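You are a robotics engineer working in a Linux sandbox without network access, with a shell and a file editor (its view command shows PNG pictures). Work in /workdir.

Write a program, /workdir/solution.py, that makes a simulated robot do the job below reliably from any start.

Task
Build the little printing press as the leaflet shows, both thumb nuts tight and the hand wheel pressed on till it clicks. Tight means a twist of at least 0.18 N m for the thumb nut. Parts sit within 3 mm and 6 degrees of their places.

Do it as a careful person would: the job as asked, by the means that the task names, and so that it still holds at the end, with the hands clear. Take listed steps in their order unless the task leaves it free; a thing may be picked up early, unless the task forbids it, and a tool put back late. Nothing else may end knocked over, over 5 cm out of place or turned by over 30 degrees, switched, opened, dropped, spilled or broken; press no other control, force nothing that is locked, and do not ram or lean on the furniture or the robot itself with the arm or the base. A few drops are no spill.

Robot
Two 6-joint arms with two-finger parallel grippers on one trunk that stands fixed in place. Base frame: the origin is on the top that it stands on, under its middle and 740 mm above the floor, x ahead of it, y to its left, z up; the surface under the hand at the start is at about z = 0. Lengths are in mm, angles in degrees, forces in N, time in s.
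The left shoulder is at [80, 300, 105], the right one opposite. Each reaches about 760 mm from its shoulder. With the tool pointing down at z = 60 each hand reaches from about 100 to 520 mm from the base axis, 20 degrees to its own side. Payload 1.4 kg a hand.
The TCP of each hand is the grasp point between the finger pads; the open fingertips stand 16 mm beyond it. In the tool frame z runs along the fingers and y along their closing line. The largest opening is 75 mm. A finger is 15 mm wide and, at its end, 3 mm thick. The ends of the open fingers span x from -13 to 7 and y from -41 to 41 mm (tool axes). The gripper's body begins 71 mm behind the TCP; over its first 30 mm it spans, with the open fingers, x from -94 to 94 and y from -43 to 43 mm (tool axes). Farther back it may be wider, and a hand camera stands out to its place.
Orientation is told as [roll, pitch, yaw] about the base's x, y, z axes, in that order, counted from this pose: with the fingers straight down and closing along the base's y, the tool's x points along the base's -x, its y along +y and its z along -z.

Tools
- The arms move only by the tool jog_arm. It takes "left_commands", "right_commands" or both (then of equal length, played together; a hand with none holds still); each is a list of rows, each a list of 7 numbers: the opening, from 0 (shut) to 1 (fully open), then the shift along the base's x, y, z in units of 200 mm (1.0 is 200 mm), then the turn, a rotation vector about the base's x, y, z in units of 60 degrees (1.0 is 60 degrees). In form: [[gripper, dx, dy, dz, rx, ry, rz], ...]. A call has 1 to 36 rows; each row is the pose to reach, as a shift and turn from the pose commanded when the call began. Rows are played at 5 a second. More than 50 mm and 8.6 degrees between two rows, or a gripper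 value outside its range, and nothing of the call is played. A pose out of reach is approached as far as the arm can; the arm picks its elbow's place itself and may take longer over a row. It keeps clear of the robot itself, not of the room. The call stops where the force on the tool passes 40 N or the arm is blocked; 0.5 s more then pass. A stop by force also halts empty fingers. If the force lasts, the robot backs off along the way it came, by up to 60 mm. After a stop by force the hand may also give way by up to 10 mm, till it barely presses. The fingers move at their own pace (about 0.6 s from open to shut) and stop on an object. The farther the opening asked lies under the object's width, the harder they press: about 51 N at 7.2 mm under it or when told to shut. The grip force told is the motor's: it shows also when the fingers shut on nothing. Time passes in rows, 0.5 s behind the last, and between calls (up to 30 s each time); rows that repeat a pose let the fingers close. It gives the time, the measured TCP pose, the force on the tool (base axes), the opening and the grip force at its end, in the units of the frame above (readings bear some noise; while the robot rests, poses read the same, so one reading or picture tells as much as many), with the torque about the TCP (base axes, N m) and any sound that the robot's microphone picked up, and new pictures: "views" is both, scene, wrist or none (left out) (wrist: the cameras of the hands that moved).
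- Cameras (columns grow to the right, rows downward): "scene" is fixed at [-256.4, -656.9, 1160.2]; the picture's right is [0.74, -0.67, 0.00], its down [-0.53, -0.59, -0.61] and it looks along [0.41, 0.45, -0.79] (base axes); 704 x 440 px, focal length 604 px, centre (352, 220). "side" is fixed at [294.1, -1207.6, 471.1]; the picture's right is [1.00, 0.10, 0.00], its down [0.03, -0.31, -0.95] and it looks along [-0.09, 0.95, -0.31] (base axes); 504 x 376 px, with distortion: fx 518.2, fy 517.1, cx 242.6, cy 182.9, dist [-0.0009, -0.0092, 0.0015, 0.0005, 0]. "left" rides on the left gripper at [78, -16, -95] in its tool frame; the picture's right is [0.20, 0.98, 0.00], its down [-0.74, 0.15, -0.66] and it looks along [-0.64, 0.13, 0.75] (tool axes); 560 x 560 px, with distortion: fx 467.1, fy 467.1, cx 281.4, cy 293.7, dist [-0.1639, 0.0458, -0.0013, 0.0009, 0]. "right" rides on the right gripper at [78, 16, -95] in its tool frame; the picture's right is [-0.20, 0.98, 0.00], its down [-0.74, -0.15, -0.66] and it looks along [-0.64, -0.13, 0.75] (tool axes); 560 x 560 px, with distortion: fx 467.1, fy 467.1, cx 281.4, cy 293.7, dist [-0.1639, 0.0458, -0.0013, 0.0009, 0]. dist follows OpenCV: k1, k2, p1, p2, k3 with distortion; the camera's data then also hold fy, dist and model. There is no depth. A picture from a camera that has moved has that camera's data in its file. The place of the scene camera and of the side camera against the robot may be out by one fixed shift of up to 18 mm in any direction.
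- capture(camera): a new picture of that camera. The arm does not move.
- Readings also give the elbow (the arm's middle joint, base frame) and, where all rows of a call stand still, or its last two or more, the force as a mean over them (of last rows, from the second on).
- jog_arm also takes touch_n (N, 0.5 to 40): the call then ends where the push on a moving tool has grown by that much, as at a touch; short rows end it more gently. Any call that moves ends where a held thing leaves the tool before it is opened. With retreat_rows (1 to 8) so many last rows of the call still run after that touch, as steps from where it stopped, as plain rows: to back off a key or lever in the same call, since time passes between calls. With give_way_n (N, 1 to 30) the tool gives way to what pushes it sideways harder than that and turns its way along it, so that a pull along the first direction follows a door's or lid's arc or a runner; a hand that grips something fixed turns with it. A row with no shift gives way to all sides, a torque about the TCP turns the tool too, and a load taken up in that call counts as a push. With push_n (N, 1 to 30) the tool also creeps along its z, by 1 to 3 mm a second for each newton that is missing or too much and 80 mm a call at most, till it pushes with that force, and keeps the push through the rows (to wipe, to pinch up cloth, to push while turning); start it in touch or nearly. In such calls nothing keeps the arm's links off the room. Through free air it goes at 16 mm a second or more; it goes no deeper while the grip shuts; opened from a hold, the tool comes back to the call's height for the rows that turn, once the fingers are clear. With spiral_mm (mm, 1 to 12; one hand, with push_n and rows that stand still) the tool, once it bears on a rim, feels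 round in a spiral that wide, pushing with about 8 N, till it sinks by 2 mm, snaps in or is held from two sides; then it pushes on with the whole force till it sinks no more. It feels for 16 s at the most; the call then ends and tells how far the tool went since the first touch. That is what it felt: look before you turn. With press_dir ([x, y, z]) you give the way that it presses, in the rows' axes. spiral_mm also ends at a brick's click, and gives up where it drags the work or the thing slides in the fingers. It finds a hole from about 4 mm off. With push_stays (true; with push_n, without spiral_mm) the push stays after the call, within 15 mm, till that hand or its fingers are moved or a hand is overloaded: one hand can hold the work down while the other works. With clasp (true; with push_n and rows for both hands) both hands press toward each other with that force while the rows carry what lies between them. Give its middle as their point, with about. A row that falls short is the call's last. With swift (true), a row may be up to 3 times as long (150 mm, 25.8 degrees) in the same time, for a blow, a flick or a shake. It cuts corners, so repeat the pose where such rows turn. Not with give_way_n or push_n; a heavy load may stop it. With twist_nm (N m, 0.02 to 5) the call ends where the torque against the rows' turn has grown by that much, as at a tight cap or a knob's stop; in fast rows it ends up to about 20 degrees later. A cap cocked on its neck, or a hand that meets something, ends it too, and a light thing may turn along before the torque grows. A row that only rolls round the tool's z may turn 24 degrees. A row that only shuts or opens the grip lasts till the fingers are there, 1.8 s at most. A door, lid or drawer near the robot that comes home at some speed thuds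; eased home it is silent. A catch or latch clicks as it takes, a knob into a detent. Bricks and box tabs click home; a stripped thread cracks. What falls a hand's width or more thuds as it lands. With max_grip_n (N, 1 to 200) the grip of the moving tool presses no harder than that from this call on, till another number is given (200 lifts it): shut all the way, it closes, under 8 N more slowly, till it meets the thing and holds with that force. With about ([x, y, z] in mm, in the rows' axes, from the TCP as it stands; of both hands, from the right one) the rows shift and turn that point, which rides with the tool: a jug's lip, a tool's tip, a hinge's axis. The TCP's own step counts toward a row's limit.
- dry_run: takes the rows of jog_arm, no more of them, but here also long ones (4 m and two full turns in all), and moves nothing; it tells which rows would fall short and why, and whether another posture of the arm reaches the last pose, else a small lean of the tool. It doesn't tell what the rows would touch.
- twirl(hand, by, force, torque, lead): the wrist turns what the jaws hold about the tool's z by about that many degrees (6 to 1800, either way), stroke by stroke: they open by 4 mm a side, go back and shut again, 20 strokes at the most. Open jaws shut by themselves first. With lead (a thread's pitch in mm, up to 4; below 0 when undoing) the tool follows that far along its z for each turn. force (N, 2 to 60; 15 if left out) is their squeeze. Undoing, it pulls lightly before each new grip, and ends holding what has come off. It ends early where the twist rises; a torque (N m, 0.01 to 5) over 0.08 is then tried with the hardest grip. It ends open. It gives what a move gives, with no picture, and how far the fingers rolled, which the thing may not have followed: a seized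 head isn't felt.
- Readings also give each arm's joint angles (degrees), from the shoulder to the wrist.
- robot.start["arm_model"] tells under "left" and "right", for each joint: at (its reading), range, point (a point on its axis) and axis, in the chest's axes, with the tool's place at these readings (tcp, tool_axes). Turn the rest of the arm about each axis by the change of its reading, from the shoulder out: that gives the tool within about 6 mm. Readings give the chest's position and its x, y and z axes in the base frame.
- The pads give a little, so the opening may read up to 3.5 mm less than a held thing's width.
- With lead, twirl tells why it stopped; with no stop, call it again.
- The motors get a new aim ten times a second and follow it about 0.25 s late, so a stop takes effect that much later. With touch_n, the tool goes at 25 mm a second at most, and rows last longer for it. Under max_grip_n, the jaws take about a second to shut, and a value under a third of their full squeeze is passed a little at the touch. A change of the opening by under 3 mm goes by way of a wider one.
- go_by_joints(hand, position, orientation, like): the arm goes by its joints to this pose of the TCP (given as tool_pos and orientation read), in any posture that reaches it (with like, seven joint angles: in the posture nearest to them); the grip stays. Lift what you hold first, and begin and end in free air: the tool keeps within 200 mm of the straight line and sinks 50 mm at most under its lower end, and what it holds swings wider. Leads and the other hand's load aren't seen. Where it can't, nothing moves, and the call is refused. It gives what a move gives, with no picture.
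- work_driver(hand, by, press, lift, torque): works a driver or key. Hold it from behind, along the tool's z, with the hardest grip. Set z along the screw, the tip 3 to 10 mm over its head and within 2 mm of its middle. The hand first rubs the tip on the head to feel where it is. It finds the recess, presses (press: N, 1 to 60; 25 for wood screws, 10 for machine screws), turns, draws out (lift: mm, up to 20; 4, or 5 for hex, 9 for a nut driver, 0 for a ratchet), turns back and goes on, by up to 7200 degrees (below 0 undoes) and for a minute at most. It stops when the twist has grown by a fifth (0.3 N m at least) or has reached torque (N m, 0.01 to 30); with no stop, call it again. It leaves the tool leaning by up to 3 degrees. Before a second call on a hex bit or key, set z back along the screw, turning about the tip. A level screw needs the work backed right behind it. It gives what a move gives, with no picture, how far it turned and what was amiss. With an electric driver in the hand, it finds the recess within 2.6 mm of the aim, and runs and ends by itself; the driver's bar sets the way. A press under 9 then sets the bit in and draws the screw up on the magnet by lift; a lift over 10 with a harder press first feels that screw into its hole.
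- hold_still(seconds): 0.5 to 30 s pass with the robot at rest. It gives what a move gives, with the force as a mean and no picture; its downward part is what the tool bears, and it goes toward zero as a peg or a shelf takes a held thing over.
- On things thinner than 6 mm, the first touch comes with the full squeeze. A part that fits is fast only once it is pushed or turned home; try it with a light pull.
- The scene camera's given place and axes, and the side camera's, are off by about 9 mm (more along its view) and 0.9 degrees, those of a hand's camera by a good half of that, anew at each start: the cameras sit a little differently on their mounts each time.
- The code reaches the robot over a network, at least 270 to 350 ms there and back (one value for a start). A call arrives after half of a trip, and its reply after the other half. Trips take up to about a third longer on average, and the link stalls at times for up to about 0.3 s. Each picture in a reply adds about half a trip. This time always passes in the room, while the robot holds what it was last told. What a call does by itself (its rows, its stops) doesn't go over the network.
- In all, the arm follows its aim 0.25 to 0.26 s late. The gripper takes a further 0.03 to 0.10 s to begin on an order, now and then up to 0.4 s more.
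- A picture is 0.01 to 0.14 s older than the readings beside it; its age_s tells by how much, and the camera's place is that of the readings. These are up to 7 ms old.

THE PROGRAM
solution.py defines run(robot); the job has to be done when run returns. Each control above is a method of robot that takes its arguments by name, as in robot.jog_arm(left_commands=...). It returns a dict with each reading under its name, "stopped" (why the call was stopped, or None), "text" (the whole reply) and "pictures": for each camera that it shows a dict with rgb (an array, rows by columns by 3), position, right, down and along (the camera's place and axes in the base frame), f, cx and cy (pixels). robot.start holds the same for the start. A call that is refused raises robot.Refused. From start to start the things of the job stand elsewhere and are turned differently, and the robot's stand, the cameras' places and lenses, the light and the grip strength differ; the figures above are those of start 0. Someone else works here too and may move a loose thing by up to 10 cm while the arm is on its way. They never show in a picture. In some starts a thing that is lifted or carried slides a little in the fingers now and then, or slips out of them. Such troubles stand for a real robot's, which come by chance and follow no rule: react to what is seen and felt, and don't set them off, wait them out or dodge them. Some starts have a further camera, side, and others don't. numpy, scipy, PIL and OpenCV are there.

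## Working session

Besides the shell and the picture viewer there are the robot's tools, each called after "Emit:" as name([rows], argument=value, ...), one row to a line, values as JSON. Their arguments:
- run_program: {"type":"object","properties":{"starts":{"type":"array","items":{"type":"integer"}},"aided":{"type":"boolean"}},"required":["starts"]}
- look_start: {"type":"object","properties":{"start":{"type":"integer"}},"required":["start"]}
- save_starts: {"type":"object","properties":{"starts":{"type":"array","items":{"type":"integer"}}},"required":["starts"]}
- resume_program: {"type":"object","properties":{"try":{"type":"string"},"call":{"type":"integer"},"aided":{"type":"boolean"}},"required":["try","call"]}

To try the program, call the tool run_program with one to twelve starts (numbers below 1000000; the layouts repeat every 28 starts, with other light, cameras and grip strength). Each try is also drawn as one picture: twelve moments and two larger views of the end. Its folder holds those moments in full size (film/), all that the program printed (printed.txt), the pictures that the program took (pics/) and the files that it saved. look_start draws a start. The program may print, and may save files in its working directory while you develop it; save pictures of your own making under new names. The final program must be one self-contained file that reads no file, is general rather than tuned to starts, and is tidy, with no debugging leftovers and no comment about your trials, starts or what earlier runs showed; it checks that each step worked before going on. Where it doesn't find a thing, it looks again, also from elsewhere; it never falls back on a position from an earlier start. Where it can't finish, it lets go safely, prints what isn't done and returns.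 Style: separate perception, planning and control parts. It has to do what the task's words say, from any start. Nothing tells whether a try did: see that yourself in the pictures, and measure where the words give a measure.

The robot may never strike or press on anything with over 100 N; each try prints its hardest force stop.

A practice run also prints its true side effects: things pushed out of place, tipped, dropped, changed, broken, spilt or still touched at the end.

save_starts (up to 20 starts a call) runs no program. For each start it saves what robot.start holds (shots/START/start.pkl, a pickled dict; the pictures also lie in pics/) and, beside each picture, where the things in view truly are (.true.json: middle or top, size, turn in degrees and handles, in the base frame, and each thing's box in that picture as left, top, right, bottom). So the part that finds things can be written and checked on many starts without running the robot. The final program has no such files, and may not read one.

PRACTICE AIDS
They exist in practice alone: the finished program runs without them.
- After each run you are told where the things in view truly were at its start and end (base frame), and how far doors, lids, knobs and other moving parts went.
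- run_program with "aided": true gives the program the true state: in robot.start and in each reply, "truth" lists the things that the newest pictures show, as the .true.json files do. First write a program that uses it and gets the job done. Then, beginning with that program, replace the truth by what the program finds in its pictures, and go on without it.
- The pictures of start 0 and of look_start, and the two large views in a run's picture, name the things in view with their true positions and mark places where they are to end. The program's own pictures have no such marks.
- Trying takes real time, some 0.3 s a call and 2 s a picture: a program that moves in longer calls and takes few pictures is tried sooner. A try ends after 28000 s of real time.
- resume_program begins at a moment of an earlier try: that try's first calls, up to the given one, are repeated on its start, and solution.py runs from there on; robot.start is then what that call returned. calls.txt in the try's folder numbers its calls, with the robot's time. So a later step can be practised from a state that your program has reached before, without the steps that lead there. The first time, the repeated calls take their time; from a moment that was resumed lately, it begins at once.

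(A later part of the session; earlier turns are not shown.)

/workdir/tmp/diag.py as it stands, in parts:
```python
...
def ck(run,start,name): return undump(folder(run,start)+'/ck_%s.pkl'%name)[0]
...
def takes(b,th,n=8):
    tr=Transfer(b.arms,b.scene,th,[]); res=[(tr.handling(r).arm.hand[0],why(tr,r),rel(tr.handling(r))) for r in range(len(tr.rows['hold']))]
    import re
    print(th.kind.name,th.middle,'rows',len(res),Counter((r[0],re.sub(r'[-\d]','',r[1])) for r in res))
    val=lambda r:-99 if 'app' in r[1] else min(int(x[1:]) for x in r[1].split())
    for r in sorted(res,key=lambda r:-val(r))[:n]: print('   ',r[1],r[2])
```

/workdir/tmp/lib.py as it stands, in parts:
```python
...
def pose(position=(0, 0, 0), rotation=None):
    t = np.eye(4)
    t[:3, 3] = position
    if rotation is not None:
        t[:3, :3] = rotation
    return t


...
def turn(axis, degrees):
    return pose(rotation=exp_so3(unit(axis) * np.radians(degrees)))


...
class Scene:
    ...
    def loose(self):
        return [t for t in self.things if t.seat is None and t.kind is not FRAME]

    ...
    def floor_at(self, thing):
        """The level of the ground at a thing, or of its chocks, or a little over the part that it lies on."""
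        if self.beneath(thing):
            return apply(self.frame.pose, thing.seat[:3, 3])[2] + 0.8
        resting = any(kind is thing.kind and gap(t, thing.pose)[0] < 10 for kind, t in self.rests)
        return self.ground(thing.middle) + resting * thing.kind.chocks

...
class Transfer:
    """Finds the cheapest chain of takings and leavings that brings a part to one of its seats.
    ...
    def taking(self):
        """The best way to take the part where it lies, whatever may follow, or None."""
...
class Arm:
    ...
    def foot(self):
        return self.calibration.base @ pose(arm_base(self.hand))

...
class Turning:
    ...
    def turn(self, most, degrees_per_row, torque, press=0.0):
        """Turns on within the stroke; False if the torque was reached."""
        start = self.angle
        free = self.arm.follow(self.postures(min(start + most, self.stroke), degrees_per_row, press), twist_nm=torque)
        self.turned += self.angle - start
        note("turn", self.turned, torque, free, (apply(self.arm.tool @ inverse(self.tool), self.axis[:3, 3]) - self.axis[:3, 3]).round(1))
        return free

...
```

```bash
cd /workdir; cat src/p55_finding.py src/p40_fitting.py
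```

```text
# =============================================================================
# PERCEPTION: finding the board, the leaflet and the parts
# =============================================================================

BOARD_SIZE = np.array([540.0, 920.0])
LEAFLET_WIDTH = 420.0
LEAFLET = Shape([prism(1, [(-3, 0), (210, 0), (140, 270), (125, 270)], (-215, 215))], step=5000)
NAME_PLATE = np.array([(x, -66.0, z) for x in range(-24, 25, 4) for z in (4, 8)])
ORIENTATIONS = 8
FOUND, SURELY_FOUND = 0.4, 0.6


def agreed(pictures, image_of, points, share):
    """What the pictures show at some points: the value that this share of the free views stays under, or NaN."""
    layers = np.full((len(pictures),) + points.shape[:-1], np.nan, np.float32)
    for layer, picture in zip(layers, pictures):
        pixels, offsets = picture.project(points), picture.pose[:3, 3] - points
        free = picture.sees(pixels) & (unit(offsets)[..., 2] > 0.4) & (np.linalg.norm(offsets, axis=-1) < 750)
        free[free] = ~picture.hides(points[free], 3.0)
        if free.any():
            layer[free] = sample(image_of(picture), pixels[free])
    rank = share * np.maximum(np.isfinite(layers).sum(0) - 1, 0)
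    return np.take_along_axis(np.sort(layers, axis=0), rank.astype(int)[None], 0)[0]


def find_board_and_leaflet(pictures):
    """The board's lowest and highest corner and the leaflet's foot, from the steps in the ground's brightness."""
    step = 2.5
    points = ground_points((0, -620), (860, 900), step)
    light = agreed(pictures, lambda p: p.log.mean(2), points, 0.5)
    rises = [np.nan_to_num(np.clip(ndimage.gaussian_filter1d(light, 0.8, axis, order=1), -0.08, 0.08)) for axis in (0, 1)]
    edges = np.zeros(light.shape)
    for axis, (length, half) in enumerate(zip(BOARD_SIZE[::-1], BOARD_SIZE / 2)):
        along = ndimage.uniform_filter1d(rises[axis], int(length / step), 1 - axis, mode="constant")
        edges += sum(s * ndimage.shift(along, -s * half / step * np.eye(2)[axis], order=1) for s in BOTH)
    i, j = np.unravel_index(np.argmax(edges), edges.shape)
    centre = points[i, j, :2]
    foot = ndimage.uniform_filter1d(rises[0], int(LEAFLET_WIDTH / step), 1)
    foot[(np.abs(points[..., :2] - centre) > BOARD_SIZE / 2 - 40).any(-1)] = 0
    near = np.argmax(foot.max(1))
    return np.array([centre - BOARD_SIZE / 2, centre + BOARD_SIZE / 2]), points[near, np.argmax(foot[near])]


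def find_side_wall(pictures, base, board):
    """How far to the left of an arm's base frame the table is free: up to the dark seam at the wall's foot."""
    step, edge = 4.0, apply(inverse(base), [[x, board[1, 1], 0] for x in board[:, 0]])[:, 1].max()
    points = apply(base, ground_points((150, edge + 20), (600, edge + 300), step)) * (1, 1, 0)
    rises = np.ma.masked_invalid(np.diff(agreed(pictures, lambda p: p.log.mean(2), points, 0.5)))
    seam = ndimage.gaussian_filter1d(np.ma.median(rises, 0).filled(0), 1.5, order=1)
    return edge + 20 + step * np.argmax(seam) * (seam.max() > 0.02)


def find_strips(pictures, board):
    """Points of the bare wooden strips on the board; specks of paint are too short to count."""
    step = 2.5
    points = ground_points(board[0] + 10, board[1] - 10, step)
    warm = agreed(pictures, lambda p: (p.log - p.grey) @ (1, 0, -1), points, 0.5) > 0.3
    _, labels, stats, _ = cv2.connectedComponentsWithStats(np.uint8(warm))
    return points[warm & (stats[labels, 2:4].max(-1) * step > 18), :2]


def board_grey(pictures, board):
    points = ground_points(*board, 20).reshape(-1, 3)
    return np.median(np.vstack([sample(p.log, p.project(points[shown(p, points) > 0.3])) for p in pictures]), 0)


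def paint_shares(picture, paint, pixels=...):
    """How much each pixel looks like a paint, from 0 to 1."""
    red, green, blue = np.moveaxis(np.log(picture.smooth[pixels] + 10) - picture.grey.astype(np.float32), -1, 0)
    red, blue, light = red - green, blue - green, (red + green + blue) / 3
    hues = dict(teal=ramp(-red, 0.1, 0.22), red=ramp(red, 0.4, 0.55), yellow=ramp(-blue, 0.42, 0.6))
    if paint in hues:
        return hues[paint]
    dark = ramp(-light, 0.22, 0.42)
    return (1 - np.max(list(hues.values()), 0)) * (dark if paint == "black" else 1 - dark)


def paint_match(kind, t, pictures):
    """The share of a placed part's main paint that the pictures bear out."""
    shares = [paint_shares(p, kind.colour, (p.silhouette(kind.shape, t, kind.colour) > 0) & ~p.blocked) for p in pictures]
    return float(sum(s.sum() for s in shares) / (sum(len(s) for s in shares) + 1))


def gradients(picture):
    """The three entries of each pixel's structure tensor; a change of colour counts more than one of brightness."""
    layers = cv2.split(cv2.transform(picture.smooth, np.array([[1 / 3] * 3, [1.2, -1.2, 0], [0.7, 0.7, -1.4]])))
    level = 8 * (cv2.blur(layers[0], (9, 9)) + 20)
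    u, v = (np.array([cv2.Sobel(layer, -1, *order) / level for layer in layers]) for order in ((1, 0), (0, 1)))
    return (u * u).sum(0), (u * v).sum(0), (v * v).sum(0)


def clutter(picture):
    """How much each pixel's surroundings hold unexplained edges of more than one direction, from 0 to 1."""
    uu, uv, vv = gradients(picture)
    v, u = np.mgrid[2:picture.height:5, 2:picture.width:5]
    known = picture.hides(picture.on_level(np.c_[u.ravel(), v.ravel()], BOARD_TOP), 3.0).reshape(u.shape)
    free = cv2.resize(np.float32(~known), uu.shape[::-1]) * ~picture.blocked
    limit = free * ramp(np.sqrt(uu + vv), 0.016, 0.045) / (uu + vv + 1e-9)
    uu, uv, vv = (cv2.GaussianBlur(g * limit, (0, 0), 10) for g in (uu, uv, vv))
    return ramp((uu + vv) / 2 - np.hypot((uu - vv) / 2, uv), 0, 0.12)


@lru_cache(maxsize=16)
def oriented_edges(picture, reach):
    """For each pixel and direction: how clear an edge of that direction lies within so many pixels."""
    uu, uv, vv = gradients(picture)
    strength = np.maximum(np.sqrt(uu + vv) - 0.008, 0)
    worth = strength / (strength + 0.015) / (np.hypot(uu - vv, 2 * uv) + 1e-9)
    disc = cv2.getStructuringElement(cv2.MORPH_ELLIPSE, (2 * reach - 1,) * 2)
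    layers = []
    for twice in np.arange(ORIENTATIONS) * 2 * np.pi / ORIENTATIONS:
        agreeing = np.maximum((uu - vv) * float(np.cos(twice)) + 2 * uv * float(np.sin(twice)), 0) * worth
        layers.append(cv2.GaussianBlur(cv2.dilate(agreeing, disc), (0, 0), 0.6 * reach))
    layers = np.dstack(layers)
    return (120 * (layers - 0.6 * layers.mean(2, keepdims=True))).astype(np.int8)


def best_views(pictures, points, count):
    """The pictures that show some points best, from different sides."""
    worth = np.array([shown(p, points).mean() for p in pictures])
    sides, chosen = unit([p.pose[:3, 3] - points.mean(0) for p in pictures]), []
    while len(chosen) < count and worth.max() > 0.03:
        k = int(np.argmax(worth))
        chosen.append(pictures[k])
        worth *= 1 - 0.6 * np.exp((sides @ sides[k] - 1) / 0.06)
        worth[k] = 0
    return chosen


def resting_poses(kind, scene, centre, effort):
    """The poses at a point in which a part can lie: with effort 0 the usual way up, with 2 leaning on anything."""
    tilts = [np.eye(4)]
    if effort == 2:
        tilts = [turn(apply(turn(Z, a), X), 22 if kind.small else 7) for a in range(0, 360, 72)]
    elif kind.small and abs(scene.inside_board(centre)) < kind.radius:
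        inward = [scene.inside_board(centre + axis) - scene.inside_board(centre - axis) for axis in (X, Y, Z)]
        tilts += [turn(np.cross(inward, Z) + 1e-6, a) for a in (20, 40)]
    poses, seen = [], np.zeros((1, 4, 4))
    for up, yaw in itertools.product(kind.ups if effort else kind.ups[:1], range(0, 360, 15 if kind.small else 6)):
        level = turn(Z, yaw) @ kind.standing(up)
        if np.abs(seen - level).max((1, 2)).min() > 0.05:
            seen = np.vstack([seen, level @ kind.symmetries])
            poses += [tilt @ level for tilt in tilts]
    return [pose(centre - [*apply(t, kind.middle)[:2], apply(t, kind.shape.corners)[:, 2].min()]) @ t for t in poses]


def outline_scores(shape, t, shifts, picture, tolerance):
    """How well a picture bears out a shape's contour after each of some shifts, and the weight of that."""
    line = outline(shape, t, picture, creases=False)
    if len(line.points) < 8:
        return 0.0, 0.0
    picks = slice(0, None, len(line.points) // 60 + 1)
    reach = max(1, round(tolerance * picture.focal[0] / np.linalg.norm(picture.pose[:3, 3] - line.points.mean(0))))
    directions = np.round(np.arctan2(*line.normal[picks].T[::-1]) / np.pi * ORIENTATIONS).astype(int) % ORIENTATIONS
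    pixels = picture.project(line.points[picks] + shifts[:, None])
    u, v = np.moveaxis(np.clip(pixels.round().astype(int), 0, [picture.width - 1, picture.height - 1]), -1, 0)
    return oriented_edges(picture, reach)[v, u, directions].mean(1) / 120, np.sqrt(len(line.points))


def spot(kind, scene, centre, pictures, effort, without=()):
    """The pose of a part near a point that the pictures bear out best."""
    step, radius = (2.0, 12) if kind.small else (4.0, 28)
    centre = np.r_[centre[:2], scene.ground(centre)]
    views = best_views(pictures, centre + np.c_[circle(0.6 * kind.radius, sides=6), np.full(6, 12)], 5)
    across = np.arange(-radius, radius + 0.1, step)
    shifts, guesses = np.array(list(itertools.product(across, across, [0] if kind.small else [0, 8]))), []
    for t in resting_poses(kind, scene, centre, effort):
        scores = [outline_scores(kind.shape, t, shifts, p, 0.7 * step) for p in views[:3]]
        total = sum(score * weight for score, weight in scores) / (sum(weight for _, weight in scores) + 2)
        if np.ndim(total):
            guesses.append((total.max(), pose(shifts[np.argmax(total)]) @ t))
    others, best = Obstacles(scene.obstacles(without) + scene.feet, scene), Fit(pose(centre))
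    prior, reaches = belief((7, 7, 5, 8, 8, 10)), (6, 4, 3, 2) if kind.small else (16, 10, 6, 3, 2)
    for _, t in sorted(guesses, key=lambda guess: -guess[0])[:3 + 3 * effort]:
        fit = fit_shape(kind.shape, t, views, prior, reaches)
        if fit.score > best.score and others.from_points(apply(fit.pose, kind.shape.skin), 1) > -4:
            best = fit
    if best.score > FOUND:
        rivals = [fit_shape(kind.shape, best.pose @ t, views, prior, reaches) for t in kind.lookalikes]
        best = max([best] + rivals, key=lambda fit: fit.score)
    best.score *= ramp(paint_match(kind, best.pose, views), 0.2, 0.5)
    return best


def settle_pose(thing, scene, pictures):
    """The best fit of a lying thing to close pictures, whichever way it may be turned."""
    kind = thing.kind
    fit = fit_around(kind.shape, thing.pose, pictures, belief((6, 6, 2.5, 5, 5, 10)))
    if kind is not FRAME:
        fit.score *= ramp(paint_match(kind, fit.pose, pictures), 0.2, 0.5)
    for effort, enough in ((1, 1.0 if kind.small or kind.lookalikes else SURELY_FOUND), (2, SURELY_FOUND)):
        if fit.score < enough:
            rival = spot(kind, scene, thing.middle, pictures, effort, [thing])
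            fit = rival if rival.score > fit.score + 0.01 else fit
    return fit


def frame_fit(scene, pictures):
    return fit_around(FRAME.shape, scene.frame.pose, pictures, belief((1, 1, 0.5, 0.15, 0.15, 0.5)), 0.45)


def seated_pose(thing, scene, pictures):
    """The best fit of a thing in its seat or on the way there. The pictures are placed by the frame first."""
    fit = frame_fit(scene, pictures)
    if fit.score > FOUND:
        scene.place(scene.frame, fit.pose)
    kind, frame = thing.kind, scene.frame.pose
    for picture in pictures:
        picture.pose = frame @ inverse(frame_fit(scene, [picture]).pose) @ picture.pose
    best, prior = Fit(thing.pose), belief((3, 3, 3, 3, 3, 3))
    for height in np.arange(0, kind.entry + 3, 5):
        if best.score < SURELY_FOUND or height < kind.leeway[2]:
            fit = fit_around(kind.shape, frame @ pose(height * kind.way_out) @ thing.seat, pictures, prior, 0.5 * (height == 0))
            fit.score *= ramp(paint_match(kind, fit.pose, pictures), 0.1, 0.3)
            best = fit if fit.score > best.score + 0.02 else best
    return best


def name_plate_evidence(frame, pictures):
    """Above 0 if the pictures show the name plate where this pose of the frame has it, below 0 if not."""
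    evidence = 0.0
    for picture, (sign, t) in itertools.product(pictures, ((1, frame), (-1, frame @ turn(Z, 180)))):
        points, toward_eye = apply(t, NAME_PLATE), picture.pose[:3, 3] - apply(t, NAME_PLATE[0])
        pixels = picture.project(points)
        free = picture.sees(pixels) & ~picture.hides(points, 2.0, (FRAME.shape, frame))
        if free.sum() > 8 and -toward_eye @ t[:3, 1] / (toward_eye @ toward_eye) * picture.focal[0] > 0.45:
            yellow, teal = (sample(paint_shares(picture, paint), pixels[free]).mean() for paint in ("yellow", "teal"))
            evidence += sign * (yellow - teal)
    return evidence


def likely_places(kind, pictures, area, count):
    """The places in an area where the pictures show most of a part's paint, or of edges if it is pale."""
    step, pale = 4.0, kind.colour in ("steel", "white")
    points = ground_points(area[0] - kind.marks, area[1] + kind.marks, step, BOARD_TOP + 10)
    cue = agreed(pictures, lambda p: clutter(p) if pale else paint_shares(p, kind.colour), points, 0.35)
    cue = cv2.GaussianBlur(np.nan_to_num(cue), (0, 0), 0.45 * (kind.radius - kind.marks) / step)
    if kind.marks:
        ends = [ndimage.shift(cue, end, order=0) for end in circle(kind.marks / step, sides=72)]
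        cue = np.minimum(ends[:36], ends[36:]).max(0)
    places = []
    while len(places) < count and cue.max() > 0.04:
        places.append(points[np.unravel_index(np.argmax(cue), cue.shape)])
        cue[np.linalg.norm(points - places[-1], axis=-1) < (22 if kind.small else 45)] = 0
    return places


def choose(candidates, wanted, least):
    """The best of some scored things that are wanted and lie apart."""
    chosen, wanted = [], list(wanted)
    for score, thing in sorted(candidates, key=lambda candidate: -candidate[0]):
        apart = all(np.linalg.norm(thing.middle - other.middle) > 18 for other in chosen)
        if score > least and thing.kind in wanted and apart:
            wanted.remove(thing.kind)
            chosen.append(thing)
    return chosen


def find_parts(wanted, scene, pictures, area):
    """Adds to the scene those of the wanted parts that the pictures show in an area, and returns them."""
    found = []
    for kinds in SEARCH_ORDER:
        missing, candidates = [kind for kind in wanted if kind in kinds], []
        scene.cast_on(pictures)
        places = likely_places(kinds[0], pictures, area, 6 + 2 * len(missing)) if missing else []
        for effort, place in itertools.product(range(3), places):
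            sure = choose(candidates, missing, SURELY_FOUND)
            if len(sure) < len(missing) and all(np.linalg.norm(t.middle - place) > t.kind.radius for t in sure):
                fits = [(kind, spot(kind, scene, place, pictures, effort)) for kind in kinds]
                candidates += [(fit.score, Thing(kind, fit.pose)) for kind, fit in fits]
                note("spot", place, effort, [(kind.name, round(fit.score, 2)) for kind, fit in fits])
        things = choose(candidates, missing, FOUND)
        scene.things += things
        found += things
    return found
# =============================================================================
# PERCEPTION: fitting solid models to the edges in pictures
# =============================================================================

@dataclass
class Outline:
    """The points of a model's edges that a picture should show."""
    points: np.ndarray
    pixels: np.ndarray
    normal: np.ndarray
    slopes: np.ndarray
    contour: np.ndarray


def outline(shape, t, picture, creases=True):
    """The visible edge points of a shape at pose t, and how its shift and turn move them across the edge."""
    eye = apply(inverse(t), picture.pose[:3, 3])
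    view = unit(eye - shape.points)
    f1, f2, along = ((view * v).sum(1) for v in (shape.n1, shape.n2, shape.tangent))
    facing = (f1 * f2 < 0) | (shape.crease & creases & (np.minimum(f1, f2) > 0))
    chosen = np.flatnonzero(facing & (np.abs(along) < 0.97))
    points, tangent, n1, n2 = shape.points[chosen], shape.tangent[chosen], shape.n1[chosen], shape.n2[chosen]
    view, contour = view[chosen], (f1 * f2 < 0)[chosen]
    across = unit(np.cross(tangent, view))
    across *= np.where((across * (n1 + n2)).sum(1) < 0, -1.0, 1.0)[:, None]
    rounded = np.where(contour[:, None], across, unit(n1 + n2)) - (n1 + n2) / (1 + (n1 * n2).sum(1))[:, None]
    world = apply(t, points + shape.bevel[chosen, None] * rounded)
    across, tangent = across @ t[:3, :3].T, tangent @ t[:3, :3].T
    pixels, ahead, aside = picture.project(np.stack([world, world + 0.1 * tangent, world + 0.1 * across]))
    normal = unit((ahead - pixels) @ [[0, 1], [-1, 0]])
    scale = ((aside - pixels) * normal).sum(1) * 10
    normal, scale = normal * np.sign(scale)[:, None], np.abs(scale)
    keep = np.flatnonzero(picture.frames(pixels, 4))
    keep = keep[~shape.hides(eye, points[keep], -0.15)]
    keep = keep[~picture.hides(world[keep], but=(shape, t))]
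    slopes = np.c_[across, np.cross(world - t[:3, 3], across)] * scale[:, None]
    return Outline(world[keep], pixels[keep], normal[keep], slopes[keep], contour[keep])


def edge_peaks(picture, line, reach):
    """The three clearest edges across each outline point: their offsets (pixels) and strengths (0 to 1)."""
    step = 0.5 if reach < 5 else 1.0
    offsets = np.arange(-reach - 1.5 * step, reach + 2 * step, step)
    across = line.pixels[:, None] + offsets[:, None] * line.normal[:, None]
    along = (line.normal @ [[0, 1], [-1, 0]])[:, None]
    profile = sum(sample(picture.smooth, across + d * along) for d in (-1.5, 0, 1.5)) / 3
    change = np.diff(profile, axis=1) / step
    grey = change.mean(2, keepdims=True)
    level = profile.mean((1, 2))[:, None] + 20
    strength = np.sqrt(grey[..., 0] ** 2 + 3 * ((change - grey) ** 2).sum(2)) / level
    before, here, after = strength[:, :-2], strength[:, 1:-1], strength[:, 2:]
    place = (offsets[1:-2] + step / 2) + step * (after - before) / np.maximum(2 * (2 * here - before - after), 1e-9)
    clear = np.where((here > before) & (here >= after), np.maximum(here - 0.008, 0), 0)
    best = np.argsort(-clear, axis=1)[:, :3]
    clear = np.take_along_axis(clear, best, 1)
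    worth = clear / (clear + 0.015) * np.sqrt(clear / (clear[:, :1] + 1e-9))
    return np.where(clear > 0, np.take_along_axis(place, best, 1), 0.0), worth


@dataclass
class Fit:
    """A fitted pose, the share of its outline that the pictures bear out, and its information."""
    pose: np.ndarray
    score: float = 0.0
    support: int = 0
    information: np.ndarray = None

    def doubt(self):
        """Standard deviations of the shift (mm) and the turn (degrees)."""
        return np.sqrt(np.diag(np.linalg.inv(self.information))) / RADIANS


def belief(spread, frame=np.eye(4)):
    """The information of standard deviations (mm, degrees) along and about the axes of a frame."""
    axes = np.kron(np.eye(2), frame[:3, :3])
    return axes @ np.diag((np.asarray(spread, float) * RADIANS) ** -2.0) @ axes.T


def fit_shape(shape, guess, pictures, prior, reaches=(10, 6, 3, 2), expected=None):
    """Fits a shape's pose to the pictures; the prior is about the expected pose, else about the guess."""
    expected = guess if expected is None else expected
    t, result = guess, Fit(guess, information=prior)
    for reach in reaches:
        lines = [(p, outline(shape, t, p)) for p in pictures]
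        lines = [(p, line) for p, line in lines if len(line.points) > 3]
        if not lines:
            return Fit(t, information=prior)
        offsets, worth = (np.vstack(a) for a in zip(*[edge_peaks(p, line, reach) for p, line in lines]))
        slopes = np.vstack([line.slopes for _, line in lines])
        trust = np.concatenate([np.where(line.contour, 1.0, 0.4) for _, line in lines])
        density = min(1.0, 150 * len(lines) / len(slopes))
        step, pull = np.zeros(6), prior @ difference(t, expected)
        for width in reach * np.array([0.8, 0.6, 0.45, 0.35, 0.3]):
            miss = offsets - (slopes @ step)[:, None]
            chance = worth * np.exp(-0.5 * (miss / width) ** 2)
            chance *= (trust / (chance.sum(1) + 0.25))[:, None] * density / (0.3 + width) ** 2
            information = (slopes.T * chance.sum(1)) @ slopes + prior
            step = np.linalg.solve(information, slopes.T @ (chance * offsets).sum(1) + pull)
        t = displaced(t, step)
        borne = (worth * np.exp(-0.5 * ((offsets - (slopes @ step)[:, None]) / 0.9) ** 2)).max(1)
        result = Fit(t, float(borne @ trust / trust.sum()), len(slopes), information)
    return result


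def fit_around(shape, expected, pictures, prior, enough=0.62):
    """Fits from the expected pose and, unless that is borne out well, from starts spread around it."""
    best = fit_shape(shape, expected, pictures, prior)
    if best.score < enough:
        units = RADIANS * np.repeat([1, 2.5], 3)
        values, axes = np.linalg.eigh(np.linalg.inv(prior) / np.outer(units, units))
        for k, times in itertools.product((-1, -2, -3), (1.3, -1.3)):
            step = times * np.sqrt(values[k]) * axes[:, k] * units
            fit = fit_shape(shape, displaced(expected, step), pictures, prior, (14, 8, 4, 2), expected)
            best = fit if fit.score > best.score + 0.02 else best
    return best
```

```bash
cd /workdir; cat tmp/diag.py tmp/d1.py tmp/t1.py tmp/tru.py; cat tmp/full.py; cat tmp/edit.py; cat build.py
```

```text
from dev import *
from builtins import print
from collections import Counter
import noway
lib.note=lambda *a:None
def ck(run,start,name): return undump(folder(run,start)+'/ck_%s.pkl'%name)[0]
def why(tr,row):
    h=tr.handling(row); room=tr.rooms[h.arm]; arm=h.arm
    opening,c=tr.approach(h)
    if c<1.5: return 'approach %.0f'%c
    return ' '.join(noway.parts_of(room,within_reach(arm,t),opening,None) for t in (shifted(h.tool,2.5*Z),h.tool@shift(z=-BACK_OFF)))
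def takes(b,th,n=8):
    tr=Transfer(b.arms,b.scene,th,[]); res=[(tr.handling(r).arm.hand[0],why(tr,r),rel(tr.handling(r))) for r in range(len(tr.rows['hold']))]
    import re
    print(th.kind.name,th.middle,'rows',len(res),Counter((r[0],re.sub(r'[-\d]','',r[1])) for r in res))
    val=lambda r:-99 if 'app' in r[1] else min(int(x[1:]) for x in r[1].split())
    for r in sorted(res,key=lambda r:-val(r))[:n]: print('   ',r[1],r[2])
from diag import *
b=ck(29,86,'white0'); th=[t for t in b.scene.loose() if t.kind is WHITE][0]; takes(b,th)
print(b.scene.board,b.scene.floor_at(th),th.pose[2], b.arms[0].foot[:3,3])
for tb in b.free_seats(th):
    tr=Transfer(b.arms,b.scene,th,[tb]); rows=list(tr.tables); ok=[r for r in rows if np.isfinite(tr.extra_cost(r))]
    print(len(rows),len(ok),[rel(tr.handling(r)) for r in ok[:6]])
b=ck(29,87,'brass0'); th=[t for t in b.scene.loose() if t.kind is BRASS][0]; takes(b,th); print(th.pose[2],b.arms[0].foot[:3,3])
from tru import *
from multiprocessing import Pool
V='-v' in sys.argv
def one(n):
    arms,sc=fake(n); out='%2d rL%d '%(n,np.linalg.norm((sc.frame.pose[:3,3]-arm_base('left'))[:2])); t0=time.time(); det=[]
    for kind in (BRASS,STEEL,BED,PAD,BLACK,WHITE,BRIDGE,NUT,WHEEL):
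        things=[t for t in sc.things if t.kind is kind]
        while len(things)<len(kind.seats): things.append(Thing(kind,shift(200,-130,6))); sc.things.append(things[-1])
        for th in things:
            filled=[(t.kind,t.seat) for t in sc.built()]
            tbs=[SeatTable(kind,s,filled) for s in kind.seats if not any(k is kind and s is z for k,z in filled)]
            tr=Transfer(arms,sc,th,tbs); pl=tr.plan(); seat=tbs[0].seat
            if pl is None: out+=' %s:NONE'%kind.name[:3].upper()
            else:
                tb=pl[-1].table; seat=tb.seat
                h,c=tb.release(inverse(sc.frame.pose)@pl[-1].tool,pl[-1].grasp.width)
                out+=' %s:%s%d/%d/%.0f%s'%(kind.name[:3],''.join(x.arm.hand[0].upper() if x.grasp.skew else x.arm.hand[0] for x in pl[::2]),angle_between(pl[-1].tool[:3,2],-Z),h,c,'*'*(pl[-1].grasp.cost>2.4)) if len(pl)>2 or pl[-1].grasp.cost>2.4 or V or kind in (STEEL,BLACK,WHITE) else ''
                if kind is NUT:
                    st=plan_strokes([Room(a,sc,[th],a.other.parking) for a in arms],sc.frame.pose@seat); out+=' (%s)'%(st and '%s%d/%d'%(st.arm.hand[0],st.angle,angle_between(st.tool[:3,2],-Z)))
            th.pose=sc.frame.pose@seat; th.seat=seat
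        if kind in (PAD,WHITE,WHEEL):
            hs=[Transfer(arms,sc,t,[]).taking() for t in sc.built() if t.kind.slides]
            out+=' <%s>'%','.join('%s%d'%(h.arm.hand[0],angle_between(h.tool[:3,2],-Z)) if h else 'NO' for h in hs)
    return out+' %ds'%(time.time()-t0)
if __name__=='__main__':
    with Pool(2) as p:
        for o in p.imap(one,[int(a) for a in sys.argv[1:] if a[0]!='-'] or range(28)): print(o,flush=True)
import sys,pickle,time; sys.path.insert(0,'/workdir/tmp')
from lib import *
np.set_printoptions(precision=2,suppress=True,linewidth=200)
NAMES={'press frame':FRAME,'brass lower bearing':BRASS,'white upper bearing':WHITE,'steel roller':STEEL,'black rubber roller':BLACK,'press bed':BED,'red felt pad':PAD,'teal top bridge':BRIDGE,'thumb nut':NUT,'red hand wheel':WHEEL}
OFF={FRAME:shift(z=-67),BRASS:shift(z=-11.6),WHITE:shift(z=-20),NUT:shift(z=-8),STEEL:turn(Z,90),BLACK:turn(Z,90)@shift(-10),BRIDGE:shift(z=-4),PAD:shift(z=-2),BED:shift(z=-11),WHEEL:turn(Z,-90)@shift(-12.5)}
def truth_things(tr,W=np.eye(4)):
    return [Thing(NAMES[t['name']],W@shift(*t['centre'])@turn(Z,t['yaw'])@OFF[NAMES[t['name']]]) for t in tr if t['name'] in NAMES]
def board_pose(tr):
    b=[t for t in tr if t['name']=='grey work board'][0]; return shift(*b['centre'][:2],0)@turn(Z,b['yaw']+90)
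def seed(scene,tr,W):
    scene.things=truth_things(tr,W); B=W@board_pose(tr); c=B[:2,3]
    scene.board=np.array([c-(270,460),c+(270,460)])
    scene.fixtures=[(MAST,W),(LEAFLET,B@shift(66,0,6))]
    scene.rests=[(t.kind,t.pose) for t in scene.things if t.kind in (STEEL,BLACK,PAD,BRIDGE,WHEEL,BED)]
    scene.wood=np.array([apply(B,(x,y,0))[:2] for x in (-102,22) for y in range(325,400,4)])
    wall=max(645,apply(board_pose(tr),[(-270,460,0),(270,460,0)])[:,1].max()+72); right=min([scene.board[0,1]-95]+[t.middle[1]-120 for t in scene.things])
    scene.bounds=[(block((-10,400),1200,(0,900)),shift(scene.board[1,0])),(block(900,(-15,400),(0,900)),W@shift(y=wall)),(block((130,900),(-600,0),(0,130)),shift(y=right))]
class FakeRobot:
    def __init__(s,n): s.start=pickle.load(open(f'/workdir/shots/{n}/start.pkl','rb'))
def fake(n):
    r=FakeRobot(n); arms=[Arm(r,h) for h in SIDES]; arms[0].other,arms[1].other=arms[1],arms[0]
    tr=pickle.load(open('/workdir/tmp/T.pkl','rb'))[n]; B=board_pose(tr); W=turn(Z,-heading(B))
    for a in arms:
        foot=arm_base(a.hand); a.calibration.values[:2]=(apply(W,foot)-foot)[:2]; a.calibration.values[5]=-heading(B); a.q=a.rest=a.parking
    sc=Scene(); seed(sc,tr,W); return arms,sc
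def rel(h):
    t=h.tool; return f"{h.arm.hand[0]} tcp{t[:3,3].round()} lean{angle_between(t[:3,2],-Z):.0f} w{h.grasp.width} q{np.degrees(h.arm.calibration.joints(t)).round()} g{h.grasp.tool[:3,3].round()}"
"""Instrumented full run."""
from dev import *
import dev,resource,noway
def frame_table(tr):
    T=truth_things(tr); f=[t for t in T if t.kind is FRAME]
    if not f: return 'no frame in truth'
    out=[]
    for t,raw in zip(T,[t for t in tr if t['name'] in NAMES]):
        if t.kind is FRAME: continue
        l=inverse(f[0].pose)@t.pose
        if t.kind is BLACK: l=l@shift(10)@shift(-10)
        mid=apply(inverse(f[0].pose),raw['centre'])
        s=min(t.kind.seats,key=lambda s:np.linalg.norm(mid-apply(s,t.kind.middle))); d=mid-apply(s,t.kind.middle)
        yaw=0 if t.kind is NUT else wrap(heading(l),180)
        out.append('%s%s/%.0f/%s'%(t.kind.name[:5],d.round(1).tolist(),yaw,raw.get('tilt')) if np.linalg.norm(d)<40 else t.kind.name[:5]+':loose')
    return ' '.join(out).replace(', ',',')
def instrument():
    noway.hook(say)
    ts=Builder.take_stock
    def take_stock(b):
        if b.scene.things: return
        ts(b); R=dev.R; b.done=[]
        if R.truth:
            b.W=truth_to_world(b.arms[0].calibration,R.start); tr=pickle.load(open('/workdir/tmp/T.pkl','rb'))[int(os.getcwd().split('start')[-1])%28]
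            say('STOCK',' '.join('%s%s'%(t.kind.name[:5],err(b,t,tr) if t.lying else 'MISSING') for t in b.scene.things))
        checkpoint(b,'stock')
    Builder.take_stock=take_stock
    bi=Builder.build_in
    def build_in(b,th):
        if th in b.done: return
        name=th.kind.name.split()[0]+str(sum(t.kind is th.kind for t in b.done)); say('BEGIN',name)
        bi(b,th); b.done.append(th)
        say('DONE',name,dev.R.truth and seat_err(b,th),'rss',resource.getrusage(0).ru_maxrss//1024); checkpoint(b,name)
    Builder.build_in=build_in
    lk=Workplace.look
    def look(b,arm):
        if len(keep)>8: flush()
        p=lk(b,arm); p_last[0]=p.num; return p
    Workplace.look=look
    lib.note=lambda *a: say(' p%d'%p_last[0],*[round(x,2) if isinstance(x,float) else x.round(1) if isinstance(x,np.ndarray) else x for x in a])
p_last=[0]
def full(robot,resume=None):
    R=begin(robot); instrument()
    try:
        b=restore(*resume) if resume else Builder(R)
        b.build()
    except Exception: say('CRASH',traceback.format_exc())
    try:
        R.capture(camera='scene'); say('END',R.truth and frame_table(R.truth))
    except Exception: say('CRASH',traceback.format_exc())
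    finish()
def sub(fn,a,b,c=1):
    fn='/workdir/'+fn; s=open(fn).read(); assert a in s,(fn,a); open(fn,'w').write(s.replace(a,b,c))
import glob,sys
parts=[open(f).read().strip('\n') for f in sorted(glob.glob('/workdir/src/p*.py'))]
txt='\n\n\n'.join(parts)+'\n'
open('/workdir/tmp/lib.py','w').write(txt)
if len(sys.argv)>1: open('/workdir/solution.py','w').write(txt)
```

```bash
cd /workdir; cat tmp/dev.py; cat tmp/noway.py | head -40; ls runs | tail -20
```

```text
"""Development harness: recording proxy, checkpoints, truth seeding."""
import sys,pickle,time,copyreg,os,traceback; sys.path.insert(0,'/workdir/tmp')
import lib
from tru import *
KINDS={k.name:k for k in STOCK}
def get_kind(n): return KINDS[n]
copyreg.pickle(Kind,lambda k:(get_kind,(k.name,)))
SHAPES={k.name:k.shape for k in STOCK}; SHAPES.update(mast=MAST,palm=PALM,back=CAMERA_BRACKET,motor=HAND_MOTOR,foot=ARM_FOOT)
for d,n in ((FINGERS,'f'),(FINGERTIPS,'t'),(FINGER_ROOTS,'r'),(ARM_LINKS,'l')):
    for k,v in d.items(): SHAPES[n+str(k)]=v
SID={id(v):k for k,v in SHAPES.items()}
class Pk(pickle.Pickler):
    def persistent_id(s,o):
        if isinstance(o,Rec): return 'robot'
        if isinstance(o,Shape): return SID.get(id(o))
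class Un(pickle.Unpickler):
    robot=None
    def persistent_load(s,k): return s.robot if k=='robot' else SHAPES[k]
def _ss(s,d):
    s.__dict__.update(d); s.middle=(s.low+s.high)/2; s.radius=float(np.linalg.norm(s.corners-s.middle,axis=1).max())
Shape.__setstate__=_ss
def dump(o,fn):
    with open(fn,'wb') as f: Pk(f).dump(o)
def undump(fn,robot=None):
    with open(fn,'rb') as f: u=Un(f); u.robot=robot; return u.load()
class Rec:
    def __init__(s,r): s.r=r; s.start=r.start; s.Refused=r.Refused; s.n=0; s.log=[]; s.truth=r.start.get('truth'); s.last=None
    def __getattr__(s,name):
        f=getattr(s.r,name)
        def call(**k):
            s.n+=1
            if time.time()-T0>LIMIT[0] and not (name=='capture' and k.get('camera')=='scene'): raise TimeoutError('dev limit')
            rep=f(**k); s.last=rep
            if 'truth' in rep: s.truth=rep['truth']
            s.log.append((s.n,name,k,{a:b for a,b in rep.items() if a!='pictures'}))
            return rep
        return call
T0=time.time(); LIMIT=[5000]
def say(*a):
    with open('dev.txt','a') as f: print('[%d %.0f/%.0fs]'%(R.n if R else 0,time.process_time(),time.time()-T0),*a,file=f)
R=None; PICS=[]
def hook_pictures():
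    place=Arm.place
    def place2(s,p):
        place(s,p)
        if not hasattr(p,'num'): p.num=len(PICS); p.hand=s.hand; p.call=R.n; p.truth=R.truth; PICS.append(None); keep.append(p)
    Arm.place=place2
keep=[]
def flush():
    os.makedirs('P',exist_ok=True)
    while keep:
        p=keep.pop(0); d=dict(p.__dict__); d['rgb']=cv2.imencode('.png',p.rgb)[1]; d['blocked']=cv2.imencode('.png',p.blocked.astype(np.uint8))[1]
        dump(d,'P/%03d.pkl'%p.num)
def folder(run,start=None):
    import glob
    return glob.glob('/workdir/runs/%03d_start%s'%(run,'*' if start is None else start))[0]
def getpic(run,n,start=None):
    d=undump(folder(run,start)+'/P/%03d.pkl'%n); p=Picture.__new__(Picture); p.__dict__.update(d)
    p.rgb=cv2.imdecode(d['rgb'],1); p.blocked=cv2.imdecode(d['blocked'],0)>0; return p
def begin(robot):
    global R
    R=Rec(robot); hook_pictures(); return R
def finish():
    flush(); pickle.dump(R.log,open('log.pkl','wb'))
def checkpoint(b,name):
    flush(); dump((b,R.n,len(PICS)),'ck_%s.pkl'%name); say('CK',name,'call',R.n)
def restore(run,name):
    b,R.n,n=undump(folder(run,int(os.getcwd().split('start')[-1]))+'/ck_%s.pkl'%name,R); PICS.extend([None]*n); return b
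def truth_to_world(cal,st):
    B=board_pose(st['truth'])@shift(15.3,0,0)
    t=read_pose(st,cal.hand); d=cal.tool(backward(cal.hand,t))[:3,3]-apply(inverse(B),t[:3,3])
    return shift(*np.round(d[:2]/50)*50)@inverse(B)
def err(b,thing,tr=None):
    """error of a thing against the newest truth (in the thing's true axes)"""
    ts=[t for t in truth_things(tr or R.truth,b.W) if t.kind is thing.kind]
    if not ts: return None
    t=min(ts,key=lambda t:np.linalg.norm(t.middle-thing.middle))
    return np.r_[thing.middle-t.middle,gap(thing.kind.nearest(thing.pose,t.pose),t.pose)[1]].round(1)
def seeded(b):
    b.W=truth_to_world(b.arms[0].calibration,R.start); n=int(os.getcwd().split('start')[-1])%28
    tr=pickle.load(open('/workdir/tmp/T.pkl','rb'))[n]; seed(b.scene,tr,b.W)
lib.note=lambda *a: say(' ',*[round(x,2) if isinstance(x,float) else x for x in a])
lib.describe=rel
lib.print=lambda *a: say('PRINT',*a)
def _sb(s,*a): say('  !!',*a)
Setback.__init__=_sb
def seat_err(b,th):
    f=[t for t in truth_things(R.truth) if t.kind is FRAME]; ts=[t for t in truth_things(R.truth) if t.kind is th.kind]
    if not f or not ts: return None
    return min(((apply(inverse(f[0].pose),t.middle)-apply(th.seat,th.kind.middle)).round(1) for t in ts),key=np.linalg.norm)
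def relocate(b,th):
    for _ in range(3):
        if b.locate(th): return True
        ts=[t for t in truth_things(R.truth,b.W) if t.kind is th.kind]
        say('reseed'); 
        if ts: th.pose=min(ts,key=lambda t:np.linalg.norm(t.middle-th.middle)).pose
    return False
import lib
from lib import *
from builtins import print
def parts_of(room,q,opening,load):
    arm=room.arm; L=arm.calibration.links(q); pcs=hand_pieces(L[-1]@pose(TCP_OFFSET),opening,load); balls=np.vstack([apply(L[k],ARM_BALLS[k]) for k in ARM_BALLS])
    d=dict(joint=joint_margin(q)*10,upper=room.things.from_points(apply(L[1],UPPER_ARM_BALLS),70)-40,balls=room.obstacles.from_points(balls,70)-40,hand=room.obstacles.from_pieces(pcs),other=min(room.other_arm.from_pieces(pcs,60),room.other_arm.from_points(balls,100)-40)-25,self=2.5*(room.own_clearance(q,opening,load)-2.5))
    k=min(d,key=d.get); return '%s%.0f'%(k[0],d[k])
def explain(room,start,goal,opening,load):
    hand=room.arm.hand; out=['NOWAY %s %s %s -> %s %s'%(hand,np.degrees(start).round(),forward(hand,start)[:3,3].round(),np.degrees(goal).round(),forward(hand,goal)[:3,3].round())]
    if np.isnan(goal).any(): return out[0]
    for z in (170,260):
        way=[start,raised(hand,start,z),raised(hand,goal,z),goal]; st,_=resample(hand,way,25)
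        out.append('  z%d '%z+' '.join(parts_of(room,q,opening,load) for q in st))
    return '\n'.join(out)
def hook(say):
    pp=lib.plan_path
    def plan_path(room,start,goal,opening,load=None):
        r=pp(room,start,goal,opening,load)
        if r is None: say(explain(room,start,goal,opening,load))
        return r
    lib.plan_path=plan_path
025_start66
025_start67
026_start68
026_start69
026_start70
026_start71
026_start72
026_start73
026_start74
026_start75
027_start70
028_start1
029_start100
029_start101
029_start103
029_start79
029_start82
029_start86
029_start87
029_start91
```

```bash
cd /workdir; export OMP_NUM_THREADS=1; cat > tmp/d2.py <<'E'
from diag import *
b=ck(29,87,'brass0'); th=[t for t in b.scene.loose() if t.kind is BRASS][0]; takes(b,th,5); print(th.pose.round(2),b.arms[0].foot[:3,3], b.scene.board, b.scene.floor_at(th))
p0=th.pose.copy()
for ax in (X,Y):
  for s in (-20,20):
    th.pose=pose(th.middle)@turn(ax,s)@pose(-th.middle)@p0
    h=Transfer(b.arms,b.scene,th,[]).taking(); print(ax,s,h and rel(h)); th.pose=p0
E
cd tmp; time python3 d2.py
```

```text
brass bearing [159.68 294.66  15.81] rows 37 Counter({('l', 's s'): 27, ('r', 'o o'): 5, ('l', 'approach '): 3, ('r', 'approach '): 2})
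    o-55 o-36 r tcp[161. 290.  25.] lean28 w33 q[ 82.  57.  42.  54. -10. -51.] g[ 6.  3. 19.]
    o-57 o-34 r tcp[159. 287.  22.] lean45 w28 q[ 84.  42.  79.  14.   2. -25.] g[-7.  0. 17.]
    o-58 o-59 r tcp[155. 289.  23.] lean42 w33 q[89. 54. 52. 39. 26.  5.] g[-5.  3. 20.]
    o-62 o-53 r tcp[158. 288.  23.] lean39 w28 q[ 85.  47.  66.  28.   6. -24.] g[-7.  0. 18.]
    o-64 o-59 r tcp[158. 289.  23.] lean33 w28 q[ 86.  55.  49.  45.  10. -22.] g[-6.  0. 19.]
[[ -0.16  -0.92  -0.37 163.86]
 [  0.99  -0.17   0.   294.65]
 [ -0.06  -0.36   0.93   5.15]
 [  0.     0.     0.     1.  ]] [ 65.62 318.13 105.38] [[ 162.5 -360. ]
 [ 702.5  560. ]] 0.0
[1. 0. 0.] -20 None
[1. 0. 0.] 20 l tcp[160. 292.  26.] lean21 w19 q[-14.  -5. 139.  68.  -9. -27.] g[ 0. -4. 21.]
[0. 1. 0.] -20 None
[0. 1. 0.] 20 l tcp[161. 296.  26.] lean21 w30 q[ 17.  -6. 142.  67.   9. -21.] g[ 1. -2. 22.]
real	0m5.873s
user	0m5.161s
sys	0m0.222s
```

```bash
cd /workdir; grep -n "NOWAY" -A2 runs/029_start100/dev.txt | head -20 | cut -c1-420; grep -n "BEGIN hand" -A25 runs/029_start100/dev.txt | cut -c1-260 | head -50
```

```text
427:[1035 435/2955s] NOWAY right [ 19.   4. 106.  61.  -7. -38.] [ 340. -213.   93.] -> [ 93.   9. 133. -48.   7.   1.] [ 58. 195. 148.]
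428-  z170 h29 u30 u30 u30 u30 u30 u30 u30 u30 u30 u30 u30 u30 u30 u30 u30 u30 u30 u30 u30 u30 u30 u30 u30 h23 h15 h3 h-5 h-6 h-15 h-14 h-14 h-7 h-4 h2 o-0 o-0
429-  z260 h29 u30 u30 u30 u30 u30 u30 u30 u30 u30 u30 u30 u30 u30 u30 u30 u30 u30 u30 u30 u30 u30 u30 u30 u30 u30 u30 u30 u30 u30 u30 u30 u30 u30 u30 u30 u30 u30 o19 o10 o2 o-1 o-3 o-7 o-4 o-0
--
434:[1040 439/2974s] NOWAY right [86. 21. 62. 71.  9. 86.] [ 75. 153. 214.] -> [ 92.   9. 133. -48.   7.   1.] [ 58. 195. 149.]
435-  z170 u30 u30 h26 h25 o20 o10 o1 o-6 o-11 o-14 o-16 o-15 o-12 o-7 o0 o0
436-  z260 u30 u30 o27 o26 o30 o23 o14 o5 o-2 o-7 o-10 o-12 o-12 o-9 o-4 o3 o-1 o-3 o-6 o-4 o0
--
441:[1045 444/2991s] NOWAY right [86. 21. 62. 71.  9. 86.] [ 76. 153. 214.] -> [ 92.   9. 133. -48.   7.   1.] [ 59. 195. 149.]
442-  z170 u30 u30 h26 h25 o20 o10 o2 o-5 o-11 o-14 o-15 o-15 o-12 o-7 o0 o0
443-  z260 u30 u30 o28 o27 u30 o24 o14 o6 o-1 o-7 o-10 o-12 o-12 o-9 o-4 o3 o-1 o-3 o-6 o-4 o0
--
448:[1050 449/3007s] NOWAY right [86. 21. 62. 71.  9. 86.] [ 76. 153. 214.] -> [ 92.   9. 133. -48.   7.   1.] [ 60. 195. 148.]
449-  z170 u30 u30 h26 h25 o20 o10 o2 o-5 o-10 o-14 o-15 o-15 o-12 o-7 o0 o0
450-  z260 u30 u30 o28 o27 u30 o24 o14 o6 o-1 o-6 o-10 o-12 o-11 o-9 o-4 o3 o-1 o-3 o-6 o-4 o0
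413:[992 420/2881s] BEGIN hand0
414-[996 422/2889s]  p228 examine hand wheel 2 0.85 281 [ 0.2 -0.2 -0.4 -0.2  4.5  0.1]
415-[996 424/2892s]  p228 plan ['r tcp[ 301. -186.   41.] lean1 w54 q[ 34.   1. 123.  53.  -1. -53.] g[17.  0. -8.]', 'r tcp[ 317. -230.   41.] lean0 w54 q[  4.  -1. 125.  54.  -2.  66.] g[17.  0. -8.]', 'r tcp[ 333. -223.   47.] lean7 w16 q[ 15.   1. 120.  49
416-[999 425/2898s]  p229 pregrasp 0.53 206 [-0.5 -0.1  0.3  0.9  0.1  0. ]
417-[1006 425/2903s]  p229 closed 53.2 54 [ 0.4  0.5 -1.1  0.2 -0.1  0.1]
418-[1009 425/2908s]  p230 in hand 0.43 169 [ 0.3 -0.  -1.7  0.1  0.3 -0.1] 53.2
419-[1009 426/2909s]  p230 plan ['r tcp[ 346. -222.   40.] lean0 w54 q[  8.   9. 115.  54.  -2.  40.] g[17.  0. -6.]', 'r tcp[ 354. -210.   52.] lean8 w16 q[ 18.   6. 114.  52.  -7. -39.] g[16.  9. 22.]', 'r tcp[ 91. 185. 107.] lean82 w16 q[ 89.  11. 137. -54.
420-[1011 427/2916s]  p231 in hand 0.43 174 [ 0.2  0.2 -0.4 -0.1 -0.5  0. ] 53.2
421-[1022 429/2935s]  p233 examine hand wheel 2 0.6 454 [ 1.6  2.3 -1.8 -1.4  0.2 -0.1]
422-[1022 430/2935s]  p233 plan ['r tcp[ 357. -207.   46.] lean8 w16 q[ 19.   6. 115.  50.  -6. -38.] g[16.  9. 20.]', 'r tcp[ 92. 190. 108.] lean82 w16 q[ 89.  12. 135. -54.   4.   1.] g[16.  9. 20.]']
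423-[1025 430/2940s]  p234 pregrasp 0.76 197 [-0.1  0.   0.3  0.   0.2 -0.2]
424-[1033 430/2947s]  p234 closed 15.7 16 [ 0.1  0.   0.2  0.1  0.1 -0.1]
425-[1035 431/2951s]  p235 in hand 0.66 168 [1.1 0.6 0.5 0.2 3.2 0.7] 15.7
426-[1035 431/2951s]  p235 plan ['r tcp[ 92. 189. 109.] lean82 w16 q[ 89.  12. 136. -53.   3.   1.] g[16. 10. 21.]']
427-[1035 435/2955s] NOWAY right [ 19.   4. 106.  61.  -7. -38.] [ 340. -213.   93.] -> [ 93.   9. 133. -48.   7.   1.] [ 58. 195. 148.]
428-  z170 h29 u30 u30 u30 u30 u30 u30 u30 u30 u30 u30 u30 u30 u30 u30 u30 u30 u30 u30 u30 u30 u30 u30 u30 h23 h15 h3 h-5 h-6 h-15 h-14 h-14 h-7 h-4 h2 o-0 o-0
429-  z260 h29 u30 u30 u30 u30 u30 u30 u30 u30 u30 u30 u30 u30 u30 u30 u30 u30 u30 u30 u30 u30 u30 u30 u30 u30 u30 u30 u30 u30 u30 u30 u30 u30 u30 u30 u30 u30 u30 o19 o10 o2 o-1 o-3 o-7 o-4 o-0
430-[1035 435/2955s]   !! the right arm has no clear way
431-[1035 435/2955s] PRINT Setback with the hand wheel: the right arm has no clear way.
432-[1040 436/2971s]  p237 examine frame 2 0.75 287 [ 0.2 -0.   0.2  0.   0.3 -0. ]
433-[1040 436/2971s]  p237 plan ['r tcp[ 93. 189. 110.] lean82 w16 q[ 89.  12. 136. -53.   3.   1.] g[16. 10. 21.]']
434-[1040 439/2974s] NOWAY right [86. 21. 62. 71.  9. 86.] [ 75. 153. 214.] -> [ 92.   9. 133. -48.   7.   1.] [ 58. 195. 149.]
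435-  z170 u30 u30 h26 h25 o20 o10 o1 o-6 o-11 o-14 o-16 o-15 o-12 o-7 o0 o0
436-  z260 u30 u30 o27 o26 o30 o23 o14 o5 o-2 o-7 o-10 o-12 o-12 o-9 o-4 o3 o-1 o-3 o-6 o-4 o0
437-[1040 439/2974s]   !! the right arm has no clear way
438-[1040 439/2974s] PRINT Setback with the hand wheel: the right arm has no clear way.
```

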